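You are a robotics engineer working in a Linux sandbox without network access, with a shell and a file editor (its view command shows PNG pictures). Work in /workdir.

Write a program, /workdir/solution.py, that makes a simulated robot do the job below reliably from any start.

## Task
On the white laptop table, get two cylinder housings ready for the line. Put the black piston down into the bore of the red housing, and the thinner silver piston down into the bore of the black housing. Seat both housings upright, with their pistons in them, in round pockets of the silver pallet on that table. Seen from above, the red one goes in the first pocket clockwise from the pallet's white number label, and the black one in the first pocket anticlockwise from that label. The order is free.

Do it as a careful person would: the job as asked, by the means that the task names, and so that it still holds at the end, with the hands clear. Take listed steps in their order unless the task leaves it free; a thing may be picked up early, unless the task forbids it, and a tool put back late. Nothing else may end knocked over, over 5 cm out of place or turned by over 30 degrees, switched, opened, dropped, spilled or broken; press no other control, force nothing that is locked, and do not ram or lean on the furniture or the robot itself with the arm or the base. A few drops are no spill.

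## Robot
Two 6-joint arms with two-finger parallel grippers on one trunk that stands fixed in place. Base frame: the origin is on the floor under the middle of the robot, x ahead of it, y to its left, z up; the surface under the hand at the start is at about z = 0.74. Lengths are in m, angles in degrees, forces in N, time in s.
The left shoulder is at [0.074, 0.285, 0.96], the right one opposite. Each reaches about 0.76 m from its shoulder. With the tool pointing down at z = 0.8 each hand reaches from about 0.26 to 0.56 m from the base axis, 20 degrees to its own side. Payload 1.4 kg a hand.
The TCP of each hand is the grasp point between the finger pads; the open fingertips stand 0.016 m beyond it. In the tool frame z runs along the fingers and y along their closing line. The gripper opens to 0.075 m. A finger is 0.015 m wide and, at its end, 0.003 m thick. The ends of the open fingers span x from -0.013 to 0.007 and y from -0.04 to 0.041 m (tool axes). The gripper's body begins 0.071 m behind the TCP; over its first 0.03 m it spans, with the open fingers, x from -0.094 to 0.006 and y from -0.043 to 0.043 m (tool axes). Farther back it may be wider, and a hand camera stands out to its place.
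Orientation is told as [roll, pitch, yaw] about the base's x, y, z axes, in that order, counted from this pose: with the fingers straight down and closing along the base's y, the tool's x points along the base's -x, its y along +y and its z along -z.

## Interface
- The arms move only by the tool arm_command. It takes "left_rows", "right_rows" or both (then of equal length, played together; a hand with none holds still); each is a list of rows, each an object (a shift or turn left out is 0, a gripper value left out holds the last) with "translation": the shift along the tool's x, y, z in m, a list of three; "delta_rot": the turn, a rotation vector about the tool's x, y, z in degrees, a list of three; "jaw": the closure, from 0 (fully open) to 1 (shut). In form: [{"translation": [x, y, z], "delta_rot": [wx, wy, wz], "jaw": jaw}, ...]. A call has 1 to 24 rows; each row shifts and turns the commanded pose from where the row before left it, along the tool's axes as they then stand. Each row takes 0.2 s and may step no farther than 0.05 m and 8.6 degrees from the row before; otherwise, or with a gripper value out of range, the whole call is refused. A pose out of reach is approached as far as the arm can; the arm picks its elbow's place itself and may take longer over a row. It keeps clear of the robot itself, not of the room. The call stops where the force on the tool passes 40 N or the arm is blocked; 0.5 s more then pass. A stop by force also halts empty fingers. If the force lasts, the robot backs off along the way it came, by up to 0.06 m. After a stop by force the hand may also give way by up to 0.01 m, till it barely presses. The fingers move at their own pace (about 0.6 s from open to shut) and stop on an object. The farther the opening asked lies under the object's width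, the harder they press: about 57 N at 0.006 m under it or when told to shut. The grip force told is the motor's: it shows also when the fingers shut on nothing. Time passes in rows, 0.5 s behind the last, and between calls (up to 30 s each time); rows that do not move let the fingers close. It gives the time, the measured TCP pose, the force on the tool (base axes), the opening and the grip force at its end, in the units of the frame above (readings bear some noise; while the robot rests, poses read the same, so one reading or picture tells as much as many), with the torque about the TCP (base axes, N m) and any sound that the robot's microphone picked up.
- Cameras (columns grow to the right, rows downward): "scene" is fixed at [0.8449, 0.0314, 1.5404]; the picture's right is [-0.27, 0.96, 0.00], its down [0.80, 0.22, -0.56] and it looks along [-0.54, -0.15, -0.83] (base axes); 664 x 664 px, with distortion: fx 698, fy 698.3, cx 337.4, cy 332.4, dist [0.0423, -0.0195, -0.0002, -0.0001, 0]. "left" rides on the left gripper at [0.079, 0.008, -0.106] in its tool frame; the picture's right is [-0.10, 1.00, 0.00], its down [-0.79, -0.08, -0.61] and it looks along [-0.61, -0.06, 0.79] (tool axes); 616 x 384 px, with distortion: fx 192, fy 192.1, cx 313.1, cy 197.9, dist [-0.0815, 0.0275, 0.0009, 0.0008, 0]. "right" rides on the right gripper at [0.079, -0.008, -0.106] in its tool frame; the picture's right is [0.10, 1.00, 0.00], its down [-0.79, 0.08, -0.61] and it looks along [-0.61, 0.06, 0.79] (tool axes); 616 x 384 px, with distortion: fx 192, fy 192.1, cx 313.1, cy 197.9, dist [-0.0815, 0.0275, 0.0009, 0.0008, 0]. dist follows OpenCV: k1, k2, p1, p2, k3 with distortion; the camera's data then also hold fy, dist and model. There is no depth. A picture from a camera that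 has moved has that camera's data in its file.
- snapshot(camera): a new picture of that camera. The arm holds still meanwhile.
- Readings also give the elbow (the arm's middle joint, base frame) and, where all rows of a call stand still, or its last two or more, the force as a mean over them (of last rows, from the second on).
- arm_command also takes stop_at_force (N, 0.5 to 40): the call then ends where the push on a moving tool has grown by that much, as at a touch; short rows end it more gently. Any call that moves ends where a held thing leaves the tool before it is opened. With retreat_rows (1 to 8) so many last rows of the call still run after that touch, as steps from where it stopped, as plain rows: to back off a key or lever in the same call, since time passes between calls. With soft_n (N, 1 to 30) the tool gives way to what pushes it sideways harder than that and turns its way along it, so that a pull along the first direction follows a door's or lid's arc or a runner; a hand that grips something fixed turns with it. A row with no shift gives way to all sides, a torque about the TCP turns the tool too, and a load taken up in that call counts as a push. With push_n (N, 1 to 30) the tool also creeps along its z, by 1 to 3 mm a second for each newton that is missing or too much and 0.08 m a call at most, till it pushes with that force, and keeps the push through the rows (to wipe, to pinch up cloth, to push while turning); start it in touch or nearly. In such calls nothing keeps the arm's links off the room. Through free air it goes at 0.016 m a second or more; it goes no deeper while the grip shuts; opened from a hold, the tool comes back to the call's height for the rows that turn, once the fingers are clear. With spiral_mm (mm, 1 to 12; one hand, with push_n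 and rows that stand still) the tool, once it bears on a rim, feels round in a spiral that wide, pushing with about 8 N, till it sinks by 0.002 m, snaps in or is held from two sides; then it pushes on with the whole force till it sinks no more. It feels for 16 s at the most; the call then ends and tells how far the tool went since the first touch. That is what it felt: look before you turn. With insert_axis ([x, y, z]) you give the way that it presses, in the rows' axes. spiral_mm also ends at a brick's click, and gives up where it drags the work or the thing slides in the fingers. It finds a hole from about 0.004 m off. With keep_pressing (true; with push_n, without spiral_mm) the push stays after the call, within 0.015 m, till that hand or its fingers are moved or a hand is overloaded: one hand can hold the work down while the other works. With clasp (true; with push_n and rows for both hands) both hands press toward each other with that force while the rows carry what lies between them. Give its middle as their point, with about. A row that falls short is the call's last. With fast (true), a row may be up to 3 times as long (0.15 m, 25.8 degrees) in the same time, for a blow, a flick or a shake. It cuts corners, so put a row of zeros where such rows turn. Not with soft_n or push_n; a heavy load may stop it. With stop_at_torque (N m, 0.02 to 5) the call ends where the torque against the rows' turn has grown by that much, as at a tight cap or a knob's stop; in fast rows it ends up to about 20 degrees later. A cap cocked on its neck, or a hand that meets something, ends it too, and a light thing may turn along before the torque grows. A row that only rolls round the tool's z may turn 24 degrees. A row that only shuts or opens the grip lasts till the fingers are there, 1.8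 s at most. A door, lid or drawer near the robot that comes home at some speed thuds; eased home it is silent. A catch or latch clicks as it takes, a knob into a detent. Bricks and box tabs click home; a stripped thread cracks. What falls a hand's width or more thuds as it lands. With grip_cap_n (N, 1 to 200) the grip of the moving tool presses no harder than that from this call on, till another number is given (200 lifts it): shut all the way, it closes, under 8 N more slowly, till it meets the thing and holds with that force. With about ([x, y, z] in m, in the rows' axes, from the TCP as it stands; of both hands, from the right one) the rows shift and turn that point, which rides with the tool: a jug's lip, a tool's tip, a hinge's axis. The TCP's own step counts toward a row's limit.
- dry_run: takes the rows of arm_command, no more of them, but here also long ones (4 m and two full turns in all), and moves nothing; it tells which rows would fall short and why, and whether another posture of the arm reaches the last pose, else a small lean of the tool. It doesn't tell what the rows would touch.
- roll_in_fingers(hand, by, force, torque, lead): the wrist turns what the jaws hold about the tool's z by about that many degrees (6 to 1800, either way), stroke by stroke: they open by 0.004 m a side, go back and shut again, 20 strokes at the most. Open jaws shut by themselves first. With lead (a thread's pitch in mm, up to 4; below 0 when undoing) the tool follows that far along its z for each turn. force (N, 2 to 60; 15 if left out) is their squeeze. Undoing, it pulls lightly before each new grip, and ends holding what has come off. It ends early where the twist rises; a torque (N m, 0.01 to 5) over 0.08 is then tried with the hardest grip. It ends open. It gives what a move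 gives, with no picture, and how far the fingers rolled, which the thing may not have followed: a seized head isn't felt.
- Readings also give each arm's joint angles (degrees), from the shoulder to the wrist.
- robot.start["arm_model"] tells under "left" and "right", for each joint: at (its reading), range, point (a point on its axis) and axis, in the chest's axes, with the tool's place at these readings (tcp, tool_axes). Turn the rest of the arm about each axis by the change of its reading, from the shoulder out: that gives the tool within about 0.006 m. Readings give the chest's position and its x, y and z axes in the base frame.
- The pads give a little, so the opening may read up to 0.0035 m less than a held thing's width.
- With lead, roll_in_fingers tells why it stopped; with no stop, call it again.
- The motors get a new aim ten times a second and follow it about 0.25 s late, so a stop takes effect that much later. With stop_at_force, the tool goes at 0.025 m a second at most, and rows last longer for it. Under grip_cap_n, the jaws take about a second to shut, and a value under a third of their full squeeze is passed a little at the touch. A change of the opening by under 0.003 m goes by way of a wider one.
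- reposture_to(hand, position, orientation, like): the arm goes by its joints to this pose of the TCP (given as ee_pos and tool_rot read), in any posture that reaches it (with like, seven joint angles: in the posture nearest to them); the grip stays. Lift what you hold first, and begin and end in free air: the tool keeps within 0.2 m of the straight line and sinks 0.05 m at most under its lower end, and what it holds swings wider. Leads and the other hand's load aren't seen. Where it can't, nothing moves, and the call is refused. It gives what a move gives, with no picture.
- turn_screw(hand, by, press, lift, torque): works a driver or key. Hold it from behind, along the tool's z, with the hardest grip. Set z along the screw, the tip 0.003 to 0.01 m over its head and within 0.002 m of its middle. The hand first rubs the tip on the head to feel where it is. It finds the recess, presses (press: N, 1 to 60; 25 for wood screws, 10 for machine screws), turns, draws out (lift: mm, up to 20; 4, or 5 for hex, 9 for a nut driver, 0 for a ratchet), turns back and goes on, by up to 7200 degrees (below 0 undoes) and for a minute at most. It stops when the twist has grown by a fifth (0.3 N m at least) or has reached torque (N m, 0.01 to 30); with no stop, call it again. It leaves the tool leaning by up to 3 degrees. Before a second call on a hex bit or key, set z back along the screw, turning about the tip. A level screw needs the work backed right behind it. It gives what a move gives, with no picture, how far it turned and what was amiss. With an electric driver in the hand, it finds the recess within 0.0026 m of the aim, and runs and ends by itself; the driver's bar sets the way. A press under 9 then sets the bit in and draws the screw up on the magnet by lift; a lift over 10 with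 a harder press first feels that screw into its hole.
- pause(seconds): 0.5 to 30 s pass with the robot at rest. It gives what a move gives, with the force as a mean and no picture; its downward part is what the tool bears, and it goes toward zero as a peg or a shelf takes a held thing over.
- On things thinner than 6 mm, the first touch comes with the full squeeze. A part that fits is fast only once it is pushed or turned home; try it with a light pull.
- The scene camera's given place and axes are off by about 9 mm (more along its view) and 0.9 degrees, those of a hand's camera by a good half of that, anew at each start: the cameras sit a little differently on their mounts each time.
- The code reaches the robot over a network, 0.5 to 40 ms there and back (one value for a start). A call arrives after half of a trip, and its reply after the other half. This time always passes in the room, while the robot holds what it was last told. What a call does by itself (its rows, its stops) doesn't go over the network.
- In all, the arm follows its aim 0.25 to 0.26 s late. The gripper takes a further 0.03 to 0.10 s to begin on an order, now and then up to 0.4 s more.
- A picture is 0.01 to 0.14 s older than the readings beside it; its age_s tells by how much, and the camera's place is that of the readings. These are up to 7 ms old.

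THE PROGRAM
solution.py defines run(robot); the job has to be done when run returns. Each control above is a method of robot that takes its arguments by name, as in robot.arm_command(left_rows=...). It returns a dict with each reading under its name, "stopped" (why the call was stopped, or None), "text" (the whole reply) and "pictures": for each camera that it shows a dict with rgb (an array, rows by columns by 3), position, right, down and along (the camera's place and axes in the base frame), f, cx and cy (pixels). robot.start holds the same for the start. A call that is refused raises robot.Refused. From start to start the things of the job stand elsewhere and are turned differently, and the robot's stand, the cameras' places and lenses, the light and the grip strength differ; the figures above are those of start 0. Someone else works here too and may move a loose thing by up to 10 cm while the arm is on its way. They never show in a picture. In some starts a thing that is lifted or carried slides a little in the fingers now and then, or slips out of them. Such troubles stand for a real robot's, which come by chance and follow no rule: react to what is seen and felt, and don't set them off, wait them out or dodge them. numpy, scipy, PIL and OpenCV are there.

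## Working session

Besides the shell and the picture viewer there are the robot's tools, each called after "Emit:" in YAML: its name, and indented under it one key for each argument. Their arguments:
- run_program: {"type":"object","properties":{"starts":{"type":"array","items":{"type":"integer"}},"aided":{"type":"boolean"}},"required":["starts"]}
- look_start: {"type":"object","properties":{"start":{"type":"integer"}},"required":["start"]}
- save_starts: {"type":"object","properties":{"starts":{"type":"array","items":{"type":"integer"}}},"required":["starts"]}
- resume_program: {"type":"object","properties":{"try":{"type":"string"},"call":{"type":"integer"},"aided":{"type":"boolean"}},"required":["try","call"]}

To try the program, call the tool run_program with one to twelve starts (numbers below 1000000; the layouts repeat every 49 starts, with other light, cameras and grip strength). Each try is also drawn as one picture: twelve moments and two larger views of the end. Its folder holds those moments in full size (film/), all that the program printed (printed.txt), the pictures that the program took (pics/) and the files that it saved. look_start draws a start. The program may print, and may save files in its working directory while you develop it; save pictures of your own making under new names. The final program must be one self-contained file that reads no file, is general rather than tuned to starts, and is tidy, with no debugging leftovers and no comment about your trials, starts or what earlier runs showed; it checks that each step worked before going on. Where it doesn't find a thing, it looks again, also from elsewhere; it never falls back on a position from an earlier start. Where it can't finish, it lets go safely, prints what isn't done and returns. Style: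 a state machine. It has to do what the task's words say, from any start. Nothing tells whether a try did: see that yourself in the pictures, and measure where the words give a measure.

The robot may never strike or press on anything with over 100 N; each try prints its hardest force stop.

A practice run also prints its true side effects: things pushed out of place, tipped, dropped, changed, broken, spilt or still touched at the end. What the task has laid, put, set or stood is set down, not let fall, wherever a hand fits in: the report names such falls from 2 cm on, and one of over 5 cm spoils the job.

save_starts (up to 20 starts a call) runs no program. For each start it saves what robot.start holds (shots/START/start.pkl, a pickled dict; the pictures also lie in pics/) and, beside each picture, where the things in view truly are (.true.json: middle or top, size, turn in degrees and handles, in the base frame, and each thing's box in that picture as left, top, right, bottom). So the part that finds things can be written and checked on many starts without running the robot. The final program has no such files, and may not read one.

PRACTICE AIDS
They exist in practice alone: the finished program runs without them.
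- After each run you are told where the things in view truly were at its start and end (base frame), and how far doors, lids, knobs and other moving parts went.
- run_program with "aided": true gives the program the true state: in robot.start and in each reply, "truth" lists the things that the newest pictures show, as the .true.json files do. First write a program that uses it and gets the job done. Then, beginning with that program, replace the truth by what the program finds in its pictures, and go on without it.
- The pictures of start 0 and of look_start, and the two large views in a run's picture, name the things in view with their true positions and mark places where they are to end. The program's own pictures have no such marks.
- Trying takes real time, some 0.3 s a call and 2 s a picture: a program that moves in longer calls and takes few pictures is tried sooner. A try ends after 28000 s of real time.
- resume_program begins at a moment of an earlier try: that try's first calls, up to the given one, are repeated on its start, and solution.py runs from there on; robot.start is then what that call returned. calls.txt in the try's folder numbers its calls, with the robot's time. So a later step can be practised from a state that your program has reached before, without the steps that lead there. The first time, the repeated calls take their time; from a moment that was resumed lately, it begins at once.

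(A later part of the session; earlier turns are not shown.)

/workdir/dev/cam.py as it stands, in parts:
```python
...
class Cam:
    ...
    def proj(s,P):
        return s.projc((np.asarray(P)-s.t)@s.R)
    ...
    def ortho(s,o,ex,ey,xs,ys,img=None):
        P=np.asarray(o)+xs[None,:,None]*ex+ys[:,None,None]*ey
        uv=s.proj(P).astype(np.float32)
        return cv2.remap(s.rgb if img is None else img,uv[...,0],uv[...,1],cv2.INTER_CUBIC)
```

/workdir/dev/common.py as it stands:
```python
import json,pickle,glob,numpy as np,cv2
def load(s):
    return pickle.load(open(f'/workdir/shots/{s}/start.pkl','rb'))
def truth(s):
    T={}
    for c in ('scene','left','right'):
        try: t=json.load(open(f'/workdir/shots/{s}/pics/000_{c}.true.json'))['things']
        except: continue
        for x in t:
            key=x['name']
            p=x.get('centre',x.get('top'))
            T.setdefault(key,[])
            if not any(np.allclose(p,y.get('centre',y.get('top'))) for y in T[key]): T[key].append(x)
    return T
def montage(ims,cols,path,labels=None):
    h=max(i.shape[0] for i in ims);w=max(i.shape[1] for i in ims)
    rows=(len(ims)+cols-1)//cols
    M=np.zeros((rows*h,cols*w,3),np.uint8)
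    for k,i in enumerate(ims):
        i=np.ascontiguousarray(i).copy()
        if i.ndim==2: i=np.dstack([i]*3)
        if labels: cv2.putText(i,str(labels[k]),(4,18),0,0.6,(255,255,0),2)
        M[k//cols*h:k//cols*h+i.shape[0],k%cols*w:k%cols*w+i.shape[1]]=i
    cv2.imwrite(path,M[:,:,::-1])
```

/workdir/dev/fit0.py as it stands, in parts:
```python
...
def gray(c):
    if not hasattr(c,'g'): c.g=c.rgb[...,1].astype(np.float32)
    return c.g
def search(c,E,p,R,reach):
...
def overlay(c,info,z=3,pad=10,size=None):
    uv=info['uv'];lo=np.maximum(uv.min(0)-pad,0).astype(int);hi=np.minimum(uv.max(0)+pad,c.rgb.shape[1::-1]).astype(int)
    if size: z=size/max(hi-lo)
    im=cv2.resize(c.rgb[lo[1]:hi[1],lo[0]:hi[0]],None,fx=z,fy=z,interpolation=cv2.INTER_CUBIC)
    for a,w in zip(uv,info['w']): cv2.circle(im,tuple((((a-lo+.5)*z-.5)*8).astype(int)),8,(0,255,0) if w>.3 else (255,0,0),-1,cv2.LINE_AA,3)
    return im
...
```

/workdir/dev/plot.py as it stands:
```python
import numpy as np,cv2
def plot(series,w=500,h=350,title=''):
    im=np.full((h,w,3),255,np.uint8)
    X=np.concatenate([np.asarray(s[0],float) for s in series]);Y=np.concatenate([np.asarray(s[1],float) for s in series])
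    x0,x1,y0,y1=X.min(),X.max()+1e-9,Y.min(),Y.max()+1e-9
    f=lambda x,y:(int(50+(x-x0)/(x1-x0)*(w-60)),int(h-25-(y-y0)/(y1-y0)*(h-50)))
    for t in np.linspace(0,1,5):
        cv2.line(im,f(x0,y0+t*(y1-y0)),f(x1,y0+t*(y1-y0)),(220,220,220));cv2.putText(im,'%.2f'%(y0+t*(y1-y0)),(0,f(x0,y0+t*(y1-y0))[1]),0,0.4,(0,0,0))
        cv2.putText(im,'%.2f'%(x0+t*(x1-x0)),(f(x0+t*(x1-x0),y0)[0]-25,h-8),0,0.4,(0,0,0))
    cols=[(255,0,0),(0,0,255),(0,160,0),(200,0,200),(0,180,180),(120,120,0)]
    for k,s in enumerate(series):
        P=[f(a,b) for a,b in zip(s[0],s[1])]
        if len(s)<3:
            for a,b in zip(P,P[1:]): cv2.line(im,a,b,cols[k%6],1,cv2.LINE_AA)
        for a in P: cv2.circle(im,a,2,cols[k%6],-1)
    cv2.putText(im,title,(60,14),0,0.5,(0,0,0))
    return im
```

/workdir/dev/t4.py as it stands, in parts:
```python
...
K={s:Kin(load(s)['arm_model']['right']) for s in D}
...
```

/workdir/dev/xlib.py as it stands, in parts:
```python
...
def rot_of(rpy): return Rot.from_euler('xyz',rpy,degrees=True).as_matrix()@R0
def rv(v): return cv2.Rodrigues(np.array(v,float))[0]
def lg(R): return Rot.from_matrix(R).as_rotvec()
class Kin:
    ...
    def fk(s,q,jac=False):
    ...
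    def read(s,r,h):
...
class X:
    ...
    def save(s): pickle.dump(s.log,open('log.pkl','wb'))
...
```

View /workdir/pics/a.png

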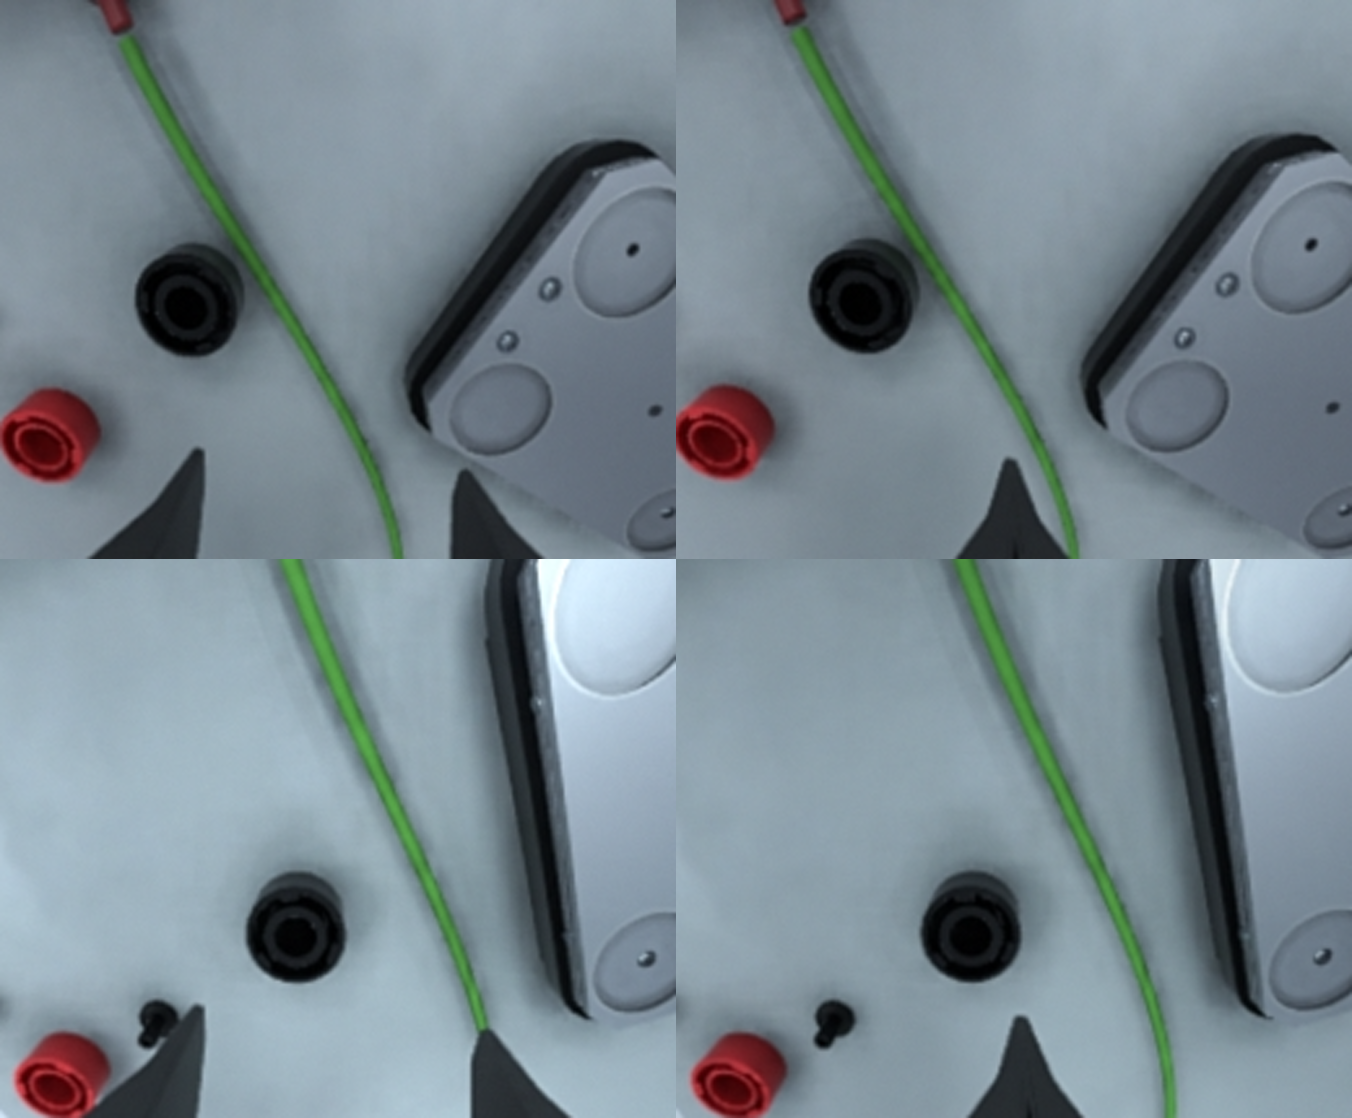

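```bash
cd /workdir/dev; cat > f1.py <<'E'
from common import *;from cam import *;from xlib import *
from scipy.optimize import least_squares
from plot import plot
M={2:(-5.7,-5.1,4.5),35:(2.9,-3.6,-4),26:(-4,3.8,6)}
def contour(c,r):
    p=np.array(r['right_ee_pos']);R=rot_of(r['right_tool_rot'])
    g=c.rgb[...,0].astype(np.float32)
    up=cv2.resize(g,None,fx=8,fy=8,interpolation=cv2.INTER_CUBIC)
    return up
ser=[]
ims=[]
for s in (35,2):
    L=pickle.load(open(f'/workdir/runs/009_start{s}/log.pkl','rb'))
    S=[e for e in L if 'snap' in e][:5]
    for e in S:
        c=Cam(e['snap']['pictures']['right']);r=e['r'];w=r['right_width']
        p=np.array(r['right_ee_pos']);R=rot_of(r['right_tool_rot'])
        c.t=R.T@(c.t-p)+np.array(M[s])/1000;c.R=R.T@c.R
        # rectify on plane x=0 : (y,z)
        ys=np.arange(-.012,.03,.0001);zs=np.arange(.03,-.06,-.0002)
        for sg in (1,-1):
            im=c.ortho([0,sg*w/2,0],np.array([0,sg,0]),np.array([0,0,1.]),ys,zs,(255*(c.rgb/255)**.6).astype(np.uint8))
            im=cv2.resize(im,None,fx=.5,fy=1,interpolation=cv2.INTER_AREA)
            cv2.line(im,(60,0),(60,500),(255,0,0));cv2.line(im,(0,70),(300,70),(255,0,0));cv2.line(im,(0,150),(300,150),(255,255,0))
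            if w>.03 or w<.002: ims.append(im)
montage(ims,6,'/workdir/pics/a.png')
E
python f1.py
```

```text
(no output)
```

View /workdir/pics/a.png

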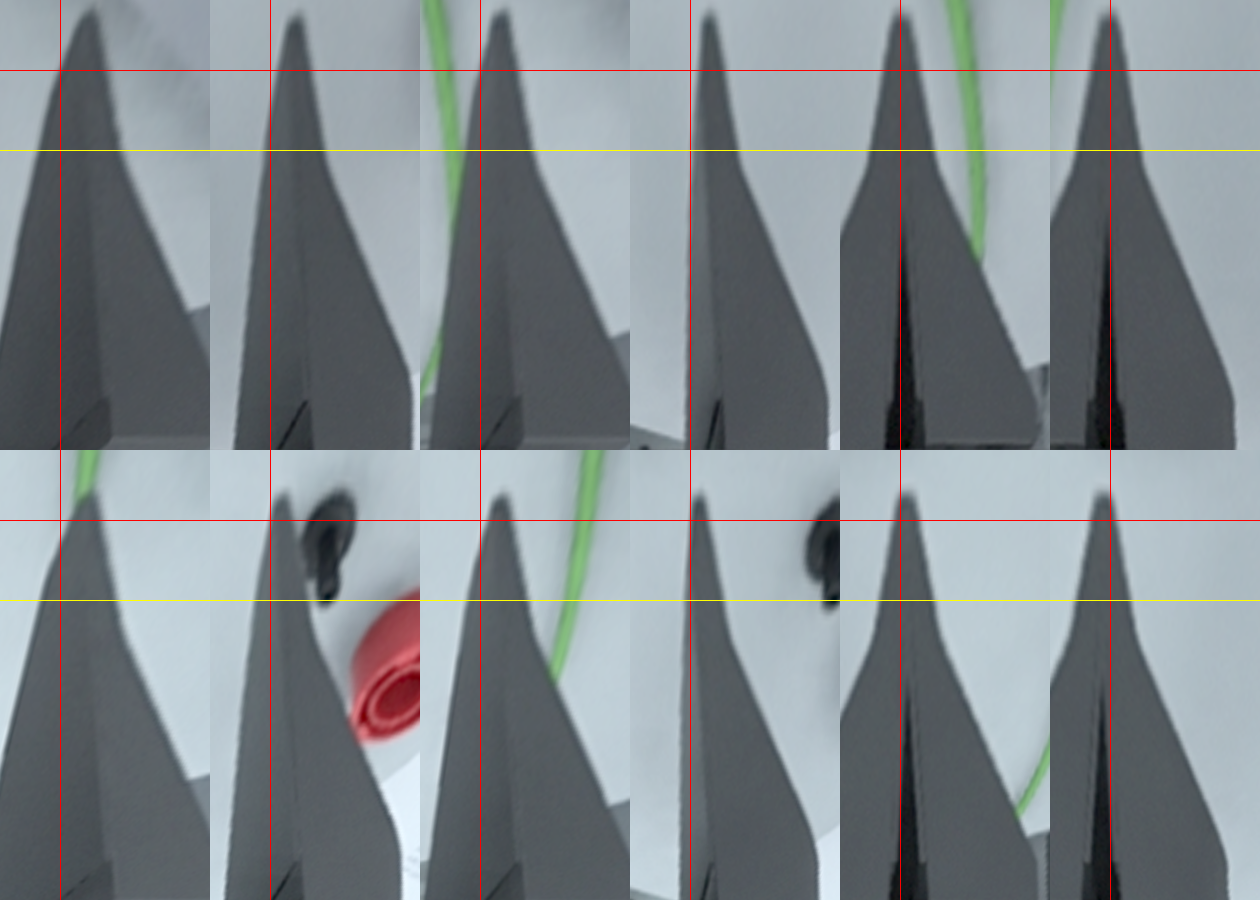

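```bash
cd /workdir/dev; cat > f2.py <<'E'
exec(open('t4.py').read().split('def solve')[0])
def solve(s):
    k=K[s];x=np.zeros(15)
    for it in range(10):
        A=[];b=[];rr=[];y=x
        for q,qc,tc,Rc,c,pt,Rt,r,g in D[s]:
            p0,R0_=k.fk(q);tm=R0_.T@(c.t-p0);Rm=R0_.T@c.R
            sg=np.tanh((qc-q)/.002)
            qq=q+y[:6]-np.radians([.16,.04,.04,.03,.09,.06])*sg
            p1,R1,J=k.fk(qq,True);cp=p1+R1@(tm+y[6:9]);cR=R1@rv(y[9:12])@Rm
            Rp=rv([0,0,y[14]])@Rt;pp=pt+[y[12],y[13],0]
            e=np.r_[(Rp@tc+pp-cp),lg(Rp@Rc@cR.T)]
            J[:3]+=np.cross(J[3:].T,cp-p1).T
            H=np.zeros((6,15));o=0;H[:,o:o+6]=J;H[:3,o+6:o+9]=R1;H[3:,o+9:o+12]=R1;H[0,o+12]=H[1,o+13]=-1;H[:3,o+14]=-np.cross([0,0,1],Rp@tc);H[5,o+14]=-1
            d=pp-cp;M=np.eye(6);M[:3,3:]=-np.array([[0,-d[2],d[1]],[d[2],0,-d[0]],[-d[1],d[0],0]]);e=M@e;H=M@H
            w=1/np.r_[[.0008]*3,[.002]*3];w=w/np.sqrt(1+np.mean((e*w)**2)/4)
            A.append(H*w[:,None]);b.append(e*w);rr.append(np.r_[e[:3]*1000,np.degrees(e[3:])])
        w=1/np.r_[[.06]*6,[.005]*3,[.008]*3,.0004,.0004,.005]
        A.append(np.diag(w));b.append(-x*w);A=np.vstack(A)
        x=x+np.linalg.lstsq(A,np.concatenate(b),rcond=None)[0]
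    sd=np.sqrt(np.diag(np.linalg.inv(A.T@A)))
    print(s,len(D[s]),'off',np.degrees(y[:6]),'m',y[6:9]*1000,np.degrees(y[9:12]),'sd',sd[6:9]*1000,np.degrees(sd[9:12]),'tm',tm*1000)
    return tm+y[6:9],rv(y[9:12])@Rm
MM={s:solve(s) for s in (26,2,35)}
pickle.dump(MM,open('mounts.pkl','wb'))
for s in range(6):
    st=load(s)
    for h in('left','right'):
        c=Cam(st['pictures'][h]);R=rot_of(st[h+'_tool_rot']);print(s,h,R.T@(c.t-st[h+'_ee_pos'])*1000,R.T@c.R[:,2],R.T@c.R[:,0],c.f,c.c,c.d)
E
python f2.py
```

```text
26 23 off [-1.52  2.68 -4.24  7.53  2.01 -1.35] m [-4.69  3.79  6.25] [-0.81  0.6  -0.06] sd [0.45 1.04 0.94] [0.07 0.06 0.45] tm [  79.4    -8.41 -106.09]
2 25 off [ 0.22  0.13  0.32 -0.17  0.9  -0.66] m [-5.72 -5.16  4.26] [0.04 0.46 0.1 ] sd [0.33 0.97 0.63] [0.04 0.04 0.45] tm [  78.5    -7.52 -106.06]
35 26 off [ 0.24  0.    0.46 -0.77  0.67 -1.5 ] m [ 2.88 -3.6  -4.19] [-0.54 -0.6   0.03] sd [0.32 1.03 0.64] [0.04 0.04 0.45] tm [  80.2   -8.4 -106.3]
0 left [  79.63    8.06 -105.64] [-0.61 -0.06  0.79] [-0.1  1.  -0. ] [192.  192.1] [313.1 197.9] [-0.08  0.03  0.    0.    0.  ]
0 right [  80.18   -7.76 -105.82] [-0.61  0.06  0.79] [ 0.1  1.  -0. ] [192.  192.1] [313.1 197.9] [-0.08  0.03  0.    0.    0.  ]
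1 left [  79.24    7.39 -105.68] [-0.61 -0.06  0.79] [-0.1  1.  -0. ] [192.  192.1] [313.1 197.9] [-0.08  0.03  0.    0.    0.  ]
1 right [  79.03   -8.01 -106.09] [-0.61  0.06  0.79] [0.1 1.  0. ] [192.  192.1] [313.1 197.9] [-0.08  0.03  0.    0.    0.  ]
2 left [  79.21    8.11 -106.08] [-0.61 -0.06  0.79] [-0.1  1.  -0. ] [192.  192.1] [313.1 197.9] [-0.08  0.03  0.    0.    0.  ]
2 right [  78.96   -7.12 -106.07] [-0.61  0.06  0.79] [0.1 1.  0. ] [192.  192.1] [313.1 197.9] [-0.08  0.03  0.    0.    0.  ]
3 left [  79.99    7.52 -105.66] [-0.61 -0.06  0.79] [-0.1  1.  -0. ] [192.  192.1] [313.1 197.9] [-0.08  0.03  0.    0.    0.  ]
3 right [  79.5   -9.  -105.9] [-0.61  0.06  0.79] [ 0.1  1.  -0. ] [192.  192.1] [313.1 197.9] [-0.08  0.03  0.    0.    0.  ]
4 left [  79.3     7.31 -105.78] [-0.61 -0.06  0.79] [-0.1  1.   0. ] [192.  192.1] [313.1 197.9] [-0.08  0.03  0.    0.    0.  ]
4 right [  78.42   -7.85 -106.25] [-0.61  0.06  0.79] [0.1 1.  0. ] [192.  192.1] [313.1 197.9] [-0.08  0.03  0.    0.    0.  ]
5 left [  77.72    7.69 -104.25] [-0.61 -0.06  0.79] [-0.1  1.  -0. ] [192.  192.1] [313.1 197.9] [-0.08  0.03  0.    0.    0.  ]
5 right [  78.62   -7.64 -106.08] [-0.61  0.06  0.79] [ 0.1  1.  -0. ] [192.  192.1] [313.1 197.9] [-0.08  0.03  0.    0.    0.  ]
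```

```bash
cd /workdir/dev; python - <<'E'
from common import *;from cam import *;from xlib import *
np.set_printoptions(precision=2)
for s in (35,26):
    L=pickle.load(open(f'/workdir/runs/008_start{s}/log.pkl','rb'));k=Kin(load(s)['arm_model']['right'])
    for e in [e for e in L if 'snap' in e][:9]:
        P=e['snap']['pictures']['right'];c=Cam(P);r=e['r'];R=rot_of(r['right_tool_rot']);p0,R0_=k.fk(e['q'])
        print(s,R.T@(c.t-r['right_ee_pos'])*1000,np.degrees(lg(R.T@c.R)),R0_.T@(c.t-p0)*1000,np.degrees(lg(R0_.T@c.R)),P['position'],P.get('age_s'))
print({k:v for k,v in P.items() if k!='rgb'});print(r)
E
```

```text
35 [  79.43   -8.22 -106.13] [-30.62 -27.69  81.04] [  79.42   -8.29 -106.11] [-30.65 -27.66  81.05] [ 0.3  -0.04  1.07] 0.092
35 [  79.98   -8.36 -106.45] [-30.57 -27.74  81.09] [  79.97   -8.42 -106.45] [-30.59 -27.71  81.08] [ 0.32 -0.09  0.95] 0.107
35 [  79.82   -8.67 -106.42] [-30.57 -27.7   81.02] [  79.93   -8.66 -106.35] [-30.62 -27.74  81.05] [ 0.32 -0.09  1.02] 0.086
35 [  78.91   -8.43 -106.55] [-30.57 -27.68  81.12] [  78.91   -8.38 -106.54] [-30.55 -27.7   81.12] [ 0.4  -0.16  1.02] 0.092
35 [  80.32   -7.45 -106.07] [-30.59 -27.78  81.07] [  80.24   -7.53 -106.13] [-30.58 -27.73  81.05] [ 0.42 -0.08  1.01] 0.089
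35 [  79.95   -8.39 -106.37] [-30.64 -27.73  80.99] [  79.88   -8.4  -106.41] [-30.63 -27.69  81.02] [ 0.36 -0.09  0.95] 0.104
35 [  79.32   -8.58 -106.49] [-30.62 -27.67  81.  ] [  79.3    -8.57 -106.5 ] [-30.62 -27.65  81.04] [ 0.32 -0.04  0.98] 0.105
35 [  79.35   -8.46 -106.6 ] [-30.66 -27.68  81.06] [  79.38   -8.42 -106.59] [-30.66 -27.7   81.07] [ 0.32 -0.08  1.  ] 0.092
35 [  79.65   -8.46 -106.2 ] [-30.66 -27.67  81.05] [  79.65   -8.37 -106.22] [-30.63 -27.7   81.04] [ 0.34 -0.18  0.98] 0.089
26 [  79.73   -8.2  -106.34] [-30.36 -27.74  81.14] [  79.69   -8.33 -106.35] [-30.39 -27.69  81.13] [ 0.25 -0.02  0.95] 0.042
26 [  79.44   -8.54 -106.38] [-30.45 -27.67  81.14] [  79.46   -8.49 -106.38] [-30.44 -27.69  81.17] [ 0.25 -0.02  1.02] 0.044
26 [  79.07   -8.   -106.72] [-30.54 -27.82  81.18] [  79.08   -7.93 -106.72] [-30.51 -27.86  81.15] [ 0.35 -0.07  1.02] 0.029
26 [  78.78   -8.21 -106.25] [-30.4  -27.83  81.12] [  78.84   -8.31 -106.21] [-30.46 -27.81  81.11] [ 0.29 -0.02  0.98] 0.029
26 [  80.11   -7.94 -106.02] [-30.58 -27.62  81.12] [  80.12   -7.89 -106.01] [-30.58 -27.63  81.15] [0.34 0.01 1.01] 0.017
26 [  79.49   -8.42 -106.48] [-30.44 -27.76  81.15] [  79.5    -8.38 -106.48] [-30.43 -27.77  81.15] [ 0.29 -0.02  0.95] 0.018
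26 [  79.2    -8.16 -106.33] [-30.49 -27.89  81.08] [  79.15   -8.14 -106.36] [-30.47 -27.87  81.09] [0.25 0.02 0.98] 0.039
26 [  80.47   -7.61 -106.38] [-30.61 -27.62  81.23] [  80.4    -7.53 -106.43] [-30.55 -27.62  81.2 ] [0.42 0.03 0.95] 0.047
26 [  79.18   -8.26 -106.3 ] [-30.39 -27.78  81.12] [  79.14   -8.29 -106.32] [-30.39 -27.76  81.11] [ 0.26 -0.02  0.99] 0.04
{'position': array([ 0.26, -0.02,  0.99]), 'right': array([-0.28,  0.92,  0.28]), 'down': array([ 0.7 , -0.01,  0.72]), 'along': array([ 0.66,  0.4 , -0.64]), 'f': 192.0, 'cx': 313.1, 'cy': 197.9, 'fy': 192.1, 'dist': array([-0.08,  0.03,  0.  ,  0.  ,  0.  ]), 'model': 'radial', 'age_s': 0.04}
{'stopped': None, 'text': "time_s: 43.7\nleft_ee_pos: [0.3006, 0.412, 0.9963]\nleft_tool_rot: [0.2, -19.6, 25.3]\nleft_contact_force: [0.6, 0.1, 0.8]\nleft_wrist_torque: [-0.02, 0.04, 0.05]\nleft_width: 0.075\nleft_grip_force: 0.0\nleft_joint angles: [-24.8, -9.9, 0.0, 109.7, 60.6, 90.4, 0.5]\nleft_elbow: [0.0375, 0.2894, 1.2202]\nright_ee_pos: [0.3413, 0.0373, 0.9077]\nright_tool_rot: [17.8, -8.5, 8.4]\nright_contact_force: [2.0, 3.1, -0.7]\nright_wrist_torque: [-0.01, 0.02, 0.06]\nright_width: 0.0748\nright_grip_force: 0.0\nright_joint angles: [43.2, 30.4, 0.0, 83.9, 48.6, 80.2, 35.0]\nright_elbow: [0.1717, -0.1947, 1.188]\nright joints allow a turn about the tool's z of: [80.0, -160.0]\nchest position: [-0.0001, -0.0, 0.9601]\nchest axes: [[1.0, 0.0, 0.0], [0.0, 1.0, 0.0], [0.0, 0.0, 1.0]]", 'time_s': 43.7, 'left_ee_pos': [0.3006, 0.412, 0.9963], 'left_tool_rot': [0.2, -19.6, 25.3], 'left_contact_force': [0.6, 0.1, 0.8], 'left_wrist_torque': [-0.02, 0.04, 0.05], 'left_width': 0.075, 'left_grip_force': 0.0, 'left_joint angles': [-24.8, -9.9, 0.0, 109.7, 60.6, 90.4, 0.5], 'left_elbow': [0.0375, 0.2894, 1.2202], 'right_ee_pos':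 [0.3413, 0.0373, 0.9077], 'right_tool_rot': [17.8, -8.5, 8.4], 'right_contact_force': [2.0, 3.1, -0.7], 'right_wrist_torque': [-0.01, 0.02, 0.06], 'right_width': 0.0748, 'right_grip_force': 0.0, 'right_joint angles': [43.2, 30.4, 0.0, 83.9, 48.6, 80.2, 35.0], 'right_elbow': [0.1717, -0.1947, 1.188], "right joints allow a turn about the tool's z of": [80.0, -160.0], 'chest position': [-0.0001, -0.0, 0.9601], 'chest axes': [[1.0, 0.0, 0.0], [0.0, 1.0, 0.0], [0.0, 0.0, 1.0]], 'truth': [{'name': 'large piston', 'centre': [0.552, -0.148, 0.752], 'size': [0.02, 0.019, 0.024], 'yaw': -54.0, 'tilt': 0, 'foot_top_z': [0.74, 0.764]}, {'name': 'housing red', 'top': [0.501, -0.161, 0.743], 'size': [0.021, 0.021], 'yaw': 58.0}, {'name': 'small piston', 'centre': [0.542, -0.261, 0.752], 'size': [0.016, 0.016, 0.024], 'yaw': 71.0, 'tilt': 0, 'foot_top_z': [0.74, 0.764]}, {'name': 'housing black', 'top': [0.464, -0.105, 0.743], 'size': [0.017, 0.017], 'yaw': -106.0}, {'name': 'large-bore housing', 'centre': [0.501, -0.161, 0.752], 'size': [0.04, 0.04, 0.025], 'yaw': 48.0, 'tilt': 0, 'foot_top_z': [0.74, 0.765]}, {'name': 'fourth pocket of pallet 04', 'top': [0.366, 0.121, 0.777], 'size': [0.042, 0.042], 'yaw': 130.0}, {'name': 'small-bore housing', 'centre': [0.464, -0.105, 0.752], 'size': [0.04, 0.04, 0.025], 'yaw': -12.0, 'tilt': 0, 'foot_top_z': [0.74, 0.765]}, {'name': 'second pocket of pallet 04', 'top': [0.281, 0.05, 0.777], 'size': [0.042, 0.042], 'yaw': 130.0}, {'name': 'carrier pallet', 'centre': [0.345, 0.059, 0.76], 'size': [0.124, 0.177, 0.041], 'yaw': 130.0, 'tilt': 0, 'foot_top_z': [0.74, 0.781]}, {'name': 'network lead', 'centre': [0.479, -0.046, 0.745], 'corners': [[0.327, -0.198, 0.754], [0.668, 0.041, 0.75], [0.668, 0.041, 0.75], [0.327, -0.198, 0.754]], 'top_z': 0.754},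 {'name': 'network plug tab', 'centre': [0.308, -0.215, 0.765], 'handles': [[0.311, -0.213, 0.768]], 'moves': 'turns', 'axis': [-0.68, 0.73, 0.0], 'pivot': [0.301, -0.221, 0.761], 'now': -0.0, 'shut_open': [0.0, 18.0]}, {'name': 'network plug', 'centre': [0.309, -0.214, 0.754], 'size': [0.046, 0.014, 0.012], 'yaw': -137.0, 'tilt': 0, 'foot_top_z': [0.748, 0.76]}, {'name': 'large-bore housing', 'centre': [0.481, -0.339, 0.752], 'size': [0.04, 0.04, 0.025], 'yaw': 135.0, 'tilt': 0, 'foot_top_z': [0.74, 0.765]}], 'pictures': {}}
```

```bash
cd /workdir/dev; cat > f3.py <<'E'
from common import *;from cam import *;from xlib import *
MM=pickle.load(open('mounts.pkl','rb'))
V=[]
for s in (35,2):
    L=pickle.load(open(f'/workdir/runs/009_start{s}/log.pkl','rb'))
    S=[e for e in L if 'snap' in e][:5]
    for e in S:
        c=Cam(e['snap']['pictures']['right']);V.append((s,c,e['r']['right_width']))
st=load(26);V.append((26,Cam(st['pictures']['right']),.075))
NT=np.array([.0795,-.0083,-.1063])
for s,c,w in V:
    c.t,c.R=MM[s]
if __name__=='__main__':
  ims=[]
  for s,c,w in V:
    print(s,w,c.t)
    ys=np.arange(-.012,.03,.0001);zs=np.arange(.03,-.06,-.0002)
    for sg in (1,-1):
        im=c.ortho([0.005,sg*w/2,0],np.array([0,sg,0]),np.array([0,0,1.]),ys,zs,(255*(c.rgb/255)**.6).astype(np.uint8))
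        im=cv2.resize(im,None,fx=.5,fy=1,interpolation=cv2.INTER_AREA)
        cv2.line(im,(60,0),(60,500),(255,0,0));cv2.line(im,(0,70),(300,70),(255,0,0));cv2.line(im,(0,150),(300,150),(255,255,0))
        if w>.07 or w<.002: ims.append(im)
  montage(ims,6,'/workdir/pics/a.png')
E
python f3.py
```

```text
35 0.0751 [ 0.0831 -0.012  -0.1105]
35 0.0407 [ 0.0831 -0.012  -0.1105]
35 0.0188 [ 0.0831 -0.012  -0.1105]
35 0.008 [ 0.0831 -0.012  -0.1105]
35 0.0 [ 0.0831 -0.012  -0.1105]
2 0.0751 [ 0.0728 -0.0127 -0.1018]
2 0.041 [ 0.0728 -0.0127 -0.1018]
2 0.0189 [ 0.0728 -0.0127 -0.1018]
2 0.0082 [ 0.0728 -0.0127 -0.1018]
2 0.0001 [ 0.0728 -0.0127 -0.1018]
26 0.075 [ 0.0747 -0.0046 -0.0998]
```

View /workdir/pics/a.png

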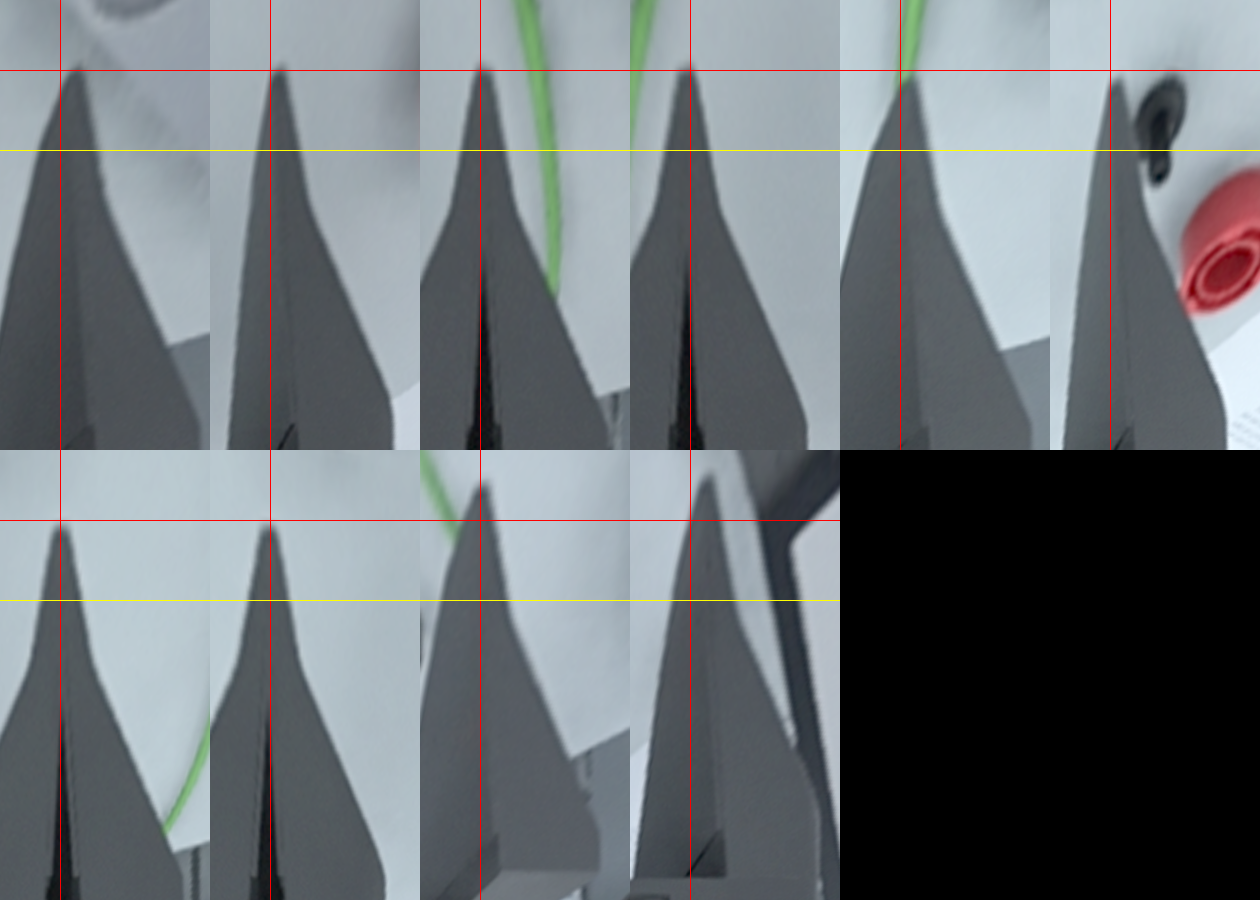

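```bash
cd /workdir/dev; cat > f4.py <<'E'
from common import *;from fit0 import *;from xlib import *
from scipy.optimize import least_squares
import f3
np.set_printoptions(precision=2)
# vertices (x, y outward of pad, z) mm
V0=np.array([[5,1.6,15.],[6,5.8,-10],[7,20,-38],   # outer: tip, kink, low
             [-2,0,15],[-9,0,5],[-20,0,-25]])       # inner far edge
def model(V,w,inner=True):
    V=V/1000;o=[]
    for sg in(1,-1):
        P=V*[1,sg,1]+[0,sg*w/2,0]
        for a,b,n,out,t0,t1 in((0,1,12,1,.1,.85),(1,2,10,1,.15,.9),(3,4,5,-1,.15,.85),(4,5,8,-1,.1,.7)):
            if out<0 and not inner: continue
            o.append(seg(P[a]+(P[b]-P[a])*t0,P[a]+(P[b]-P[a])*t1,n,[0,sg*out,0],1))
        t=P[0]-[0,sg*V[0,1]/2,0]
        o.append(seg(t-[0,.0003,0],t+[0,.0003,0],3,[0,0,1],1))
    return np.vstack(o)
sets=[]
for s in (35,2):
    sets.append((s,'right',[(c,w) for k,c,w in f3.V if k==s],f3.MM[s]))
NOM={}
for h in('left','right'):
    T=[];RR=[]
    for s in range(60):
        st=load(s);c=Cam(st['pictures'][h]);R=rot_of(st[h+'_tool_rot']);T.append(R.T@(c.t-st[h+'_ee_pos']));RR.append(R.T@c.R)
    u,_,v=np.linalg.svd(np.mean(RR,0));NOM[h]=(np.mean(T,0),u@v)
    if __name__=='__main__':print(h,NOM[h][0]*1000,np.std(T,0)*1000,np.degrees(lg(NOM[h][1])))
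def place(c,m,x): c.t=m[0]+x[:3];c.R=rv(x[3:])@m[1]
if __name__=='__main__':
  V=V0.copy();X=np.zeros((2,6))
  for reach in (5,4,3,2,2,1.5):
    obs=[]
    for i,(s,h,cs,m) in enumerate(sets):
        for c,w in cs:
            place(c,m,X[i]);P,uv,n,off,stg=search(c,model(V,w,w>.035),np.zeros(3),np.eye(3),reach)
            obs.append((i,c,w,uv+n*off[:,None],n,stg))
    def res(x):
        V=x[:18].reshape(6,3);X=x[18:].reshape(2,6)*.001;r=[]
        for i,c,w,uv,n,stg in obs:
            place(c,sets[i][3],X[i]);r.append(np.sum((c.proj(model(V,w,w>.035)[:,:3])-uv)*n,1)*(stg>15)/.2)
        r.append(((V-V0)/np.array([[5,2,3]]*3+[[5,.01,3]]*3)).ravel());r.append((X/([.001]*3+[.001,.001,.005])).ravel())
        return np.concatenate(r)
    o=least_squares(res,np.r_[V.ravel(),X.ravel()*1000],loss='soft_l1');V=o.x[:18].reshape(6,3);X=o.x[18:].reshape(2,6)*.001
    print(reach,np.median(abs(o.fun))*.2)
  print(V,X*1000);np.save('finger.npy',V)
  ims=[]
  for i,c,w,uv,n,stg in obs:
    place(c,sets[i][3],X[i]);uv=c.proj(model(V,w,w>.035)[:,:3])
    if w>.035 or w<.002: ims.append(overlay(c,dict(uv=uv,w=stg/30),size=600))
  montage(ims,3,'../pics/a.png')
E
python f4.py
```

```text
left [  79.46    7.81 -105.8 ] [0.37 0.3  0.26] [-28.44 -31.36  91.78]
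right [  79.41   -7.76 -106.05] [0.67 0.69 0.2 ] [-30.57 -27.72  81.11]
5 0.15763024328568598
4 0.15726374179600922
3 0.1546042388381728
2 0.1578438841997211
2 0.16169225092313666
1.5 0.15732406448512914
[[  7.02   2.62  12.95]
 [  7.18   7.4  -14.06]
 [  7.5   17.84 -39.6 ]
 [ -2.07  -0.    14.98]
 [-15.     0.01   1.5 ]
 [-31.64   0.   -23.78]] [[-0.77  0.36  0.95  2.7   1.05  3.38]
 [ 1.38 -0.1   0.06 -1.27 -0.87  2.24]]
```

View /workdir/pics/a.png

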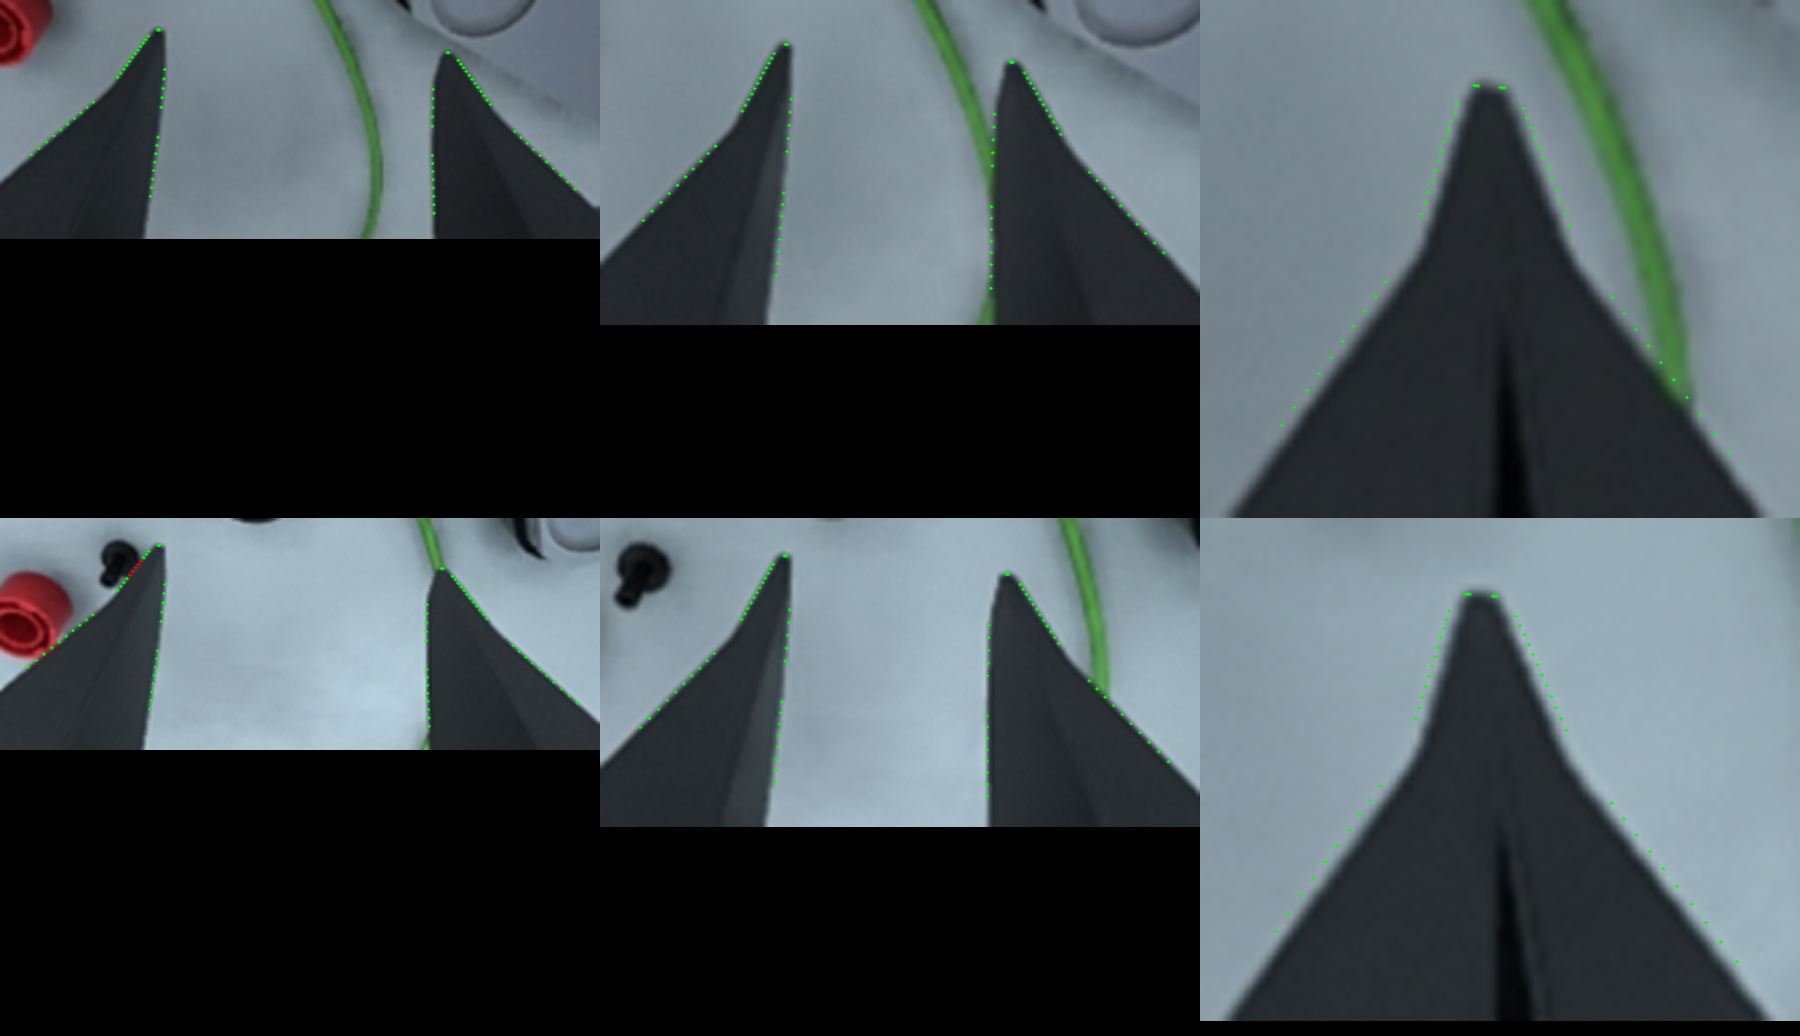

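```bash
cd /workdir/dev; sed -i "s/if k==s\],f3.MM/if k==s and w>.004],f3.MM/" f4.py; python f4.py; cat > f5.py <<'E'
from f4 import *
V=np.load('finger.npy');E=model(V,.075)
out={}
for h in('right','left'):
  X=[]
  for s in range(60):
    st=load(s);c=Cam(st['pictures'][h]);c.t,c.R=NOM[h]
    g=cv2.GaussianBlur(np.log(gray(c)+10),(0,0),1.2);best=[]
    G=np.array(np.meshgrid(np.arange(-.016,.0161,.001),np.arange(-.016,.0161,.001),np.arange(-.012,.0121,.003))).reshape(3,-1).T@c.R.T
    P=E[None,:,:3]+G[:,None]
    uv=c.proj(P);t=c.proj(E[:,:3]+1e-4*E[:,3:6])-c.proj(E[:,:3]);t/=np.linalg.norm(t,axis=1)[:,None];n=np.c_[t[:,1],-t[:,0]];n*=np.sign(np.sum(n*(c.proj(E[:,:3]+1e-4*E[:,6:9])-c.proj(E[:,:3])),1))[:,None]
    f=lambda xy:cv2.remap(g,xy[...,0].astype(np.float32),xy[...,1].astype(np.float32),cv2.INTER_LINEAR)
    sc=np.clip(f(uv+1.5*n)-f(uv-1.5*n),-.5,.5).mean(1);p=G[sc.argmax()]
    p,R,info=fit(c,lambda e:E,p,np.eye(3),[.01]*3+[.006]*3,(3,2,1.5,1.5))
    tip=p+R@[0,0,.01]-[0,0,.01]
    X.append(np.r_[tip*1000,np.degrees(lg(R)),sc.max(),np.median(abs(info['res']))]);out[s,h]=(p,R)
    if s in(2,26,35) and h=='right':
        m=f3.MM[s];print(s,X[-1],'pallet-based',(c.R@m[1].T@([0,0,.01]-m[0])+c.t-[0,0,.01])*1000)
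  X=np.array(X);g=X[:,6]>.3;print(h,g.sum(),X[g].mean(0),X[g].std(0),np.sort(X[:,6])[:10])
pickle.dump(out,open('fingfit.pkl','wb'))
E
python f5.py
```

```text
left [  79.46    7.81 -105.8 ] [0.37 0.3  0.26] [-28.44 -31.36  91.78]
right [  79.41   -7.76 -106.05] [0.67 0.69 0.2 ] [-30.57 -27.72  81.11]
5 0.10109435787823329
4 0.10000723472805342
3 0.0937020276535841
2 0.09306699072191948
2 0.09438237870474703
1.5 0.09627239493194169
[[  6.68   2.8   13.53]
 [  6.79   7.58 -13.49]
 [  7.02  18.23 -39.34]
 [ -1.94   0.    15.  ]
 [-14.96   0.01   1.58]
 [-31.72   0.01 -23.89]] [[-0.7   0.08  0.87  1.43  0.81  2.41]
 [ 1.38 -0.36  0.01 -2.59 -0.68  1.43]]
2 [ 4.5   5.31 -4.87  0.12 -0.29 -0.14  0.33  0.09] pallet-based [ 5.66  5.17 -4.92]
26 [ 2.47 -6.35  1.74  0.39 -0.28  0.09  0.5   0.08] pallet-based [ 3.36 -4.64 -7.08]
35 [-1.98  3.32  4.33  0.34  0.26 -0.19  0.28  0.12] pallet-based [-2.41  3.02  5.41]
right 56 [-0.15 -1.    2.04  0.15  0.04 -0.03  0.41  0.09] [4.22 3.21 4.89 0.24 0.21 0.15 0.06 0.03] [0.23 0.24 0.28 0.29 0.31 0.31 0.32 0.32 0.33 0.33]
left 60 [ 0.05  0.28  1.57  0.05  0.08 -0.04  0.43  0.09] [5.07 3.19 4.54 0.22 0.21 0.14 0.04 0.03] [0.33 0.34 0.35 0.36 0.37 0.38 0.38 0.38 0.38 0.38]
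```

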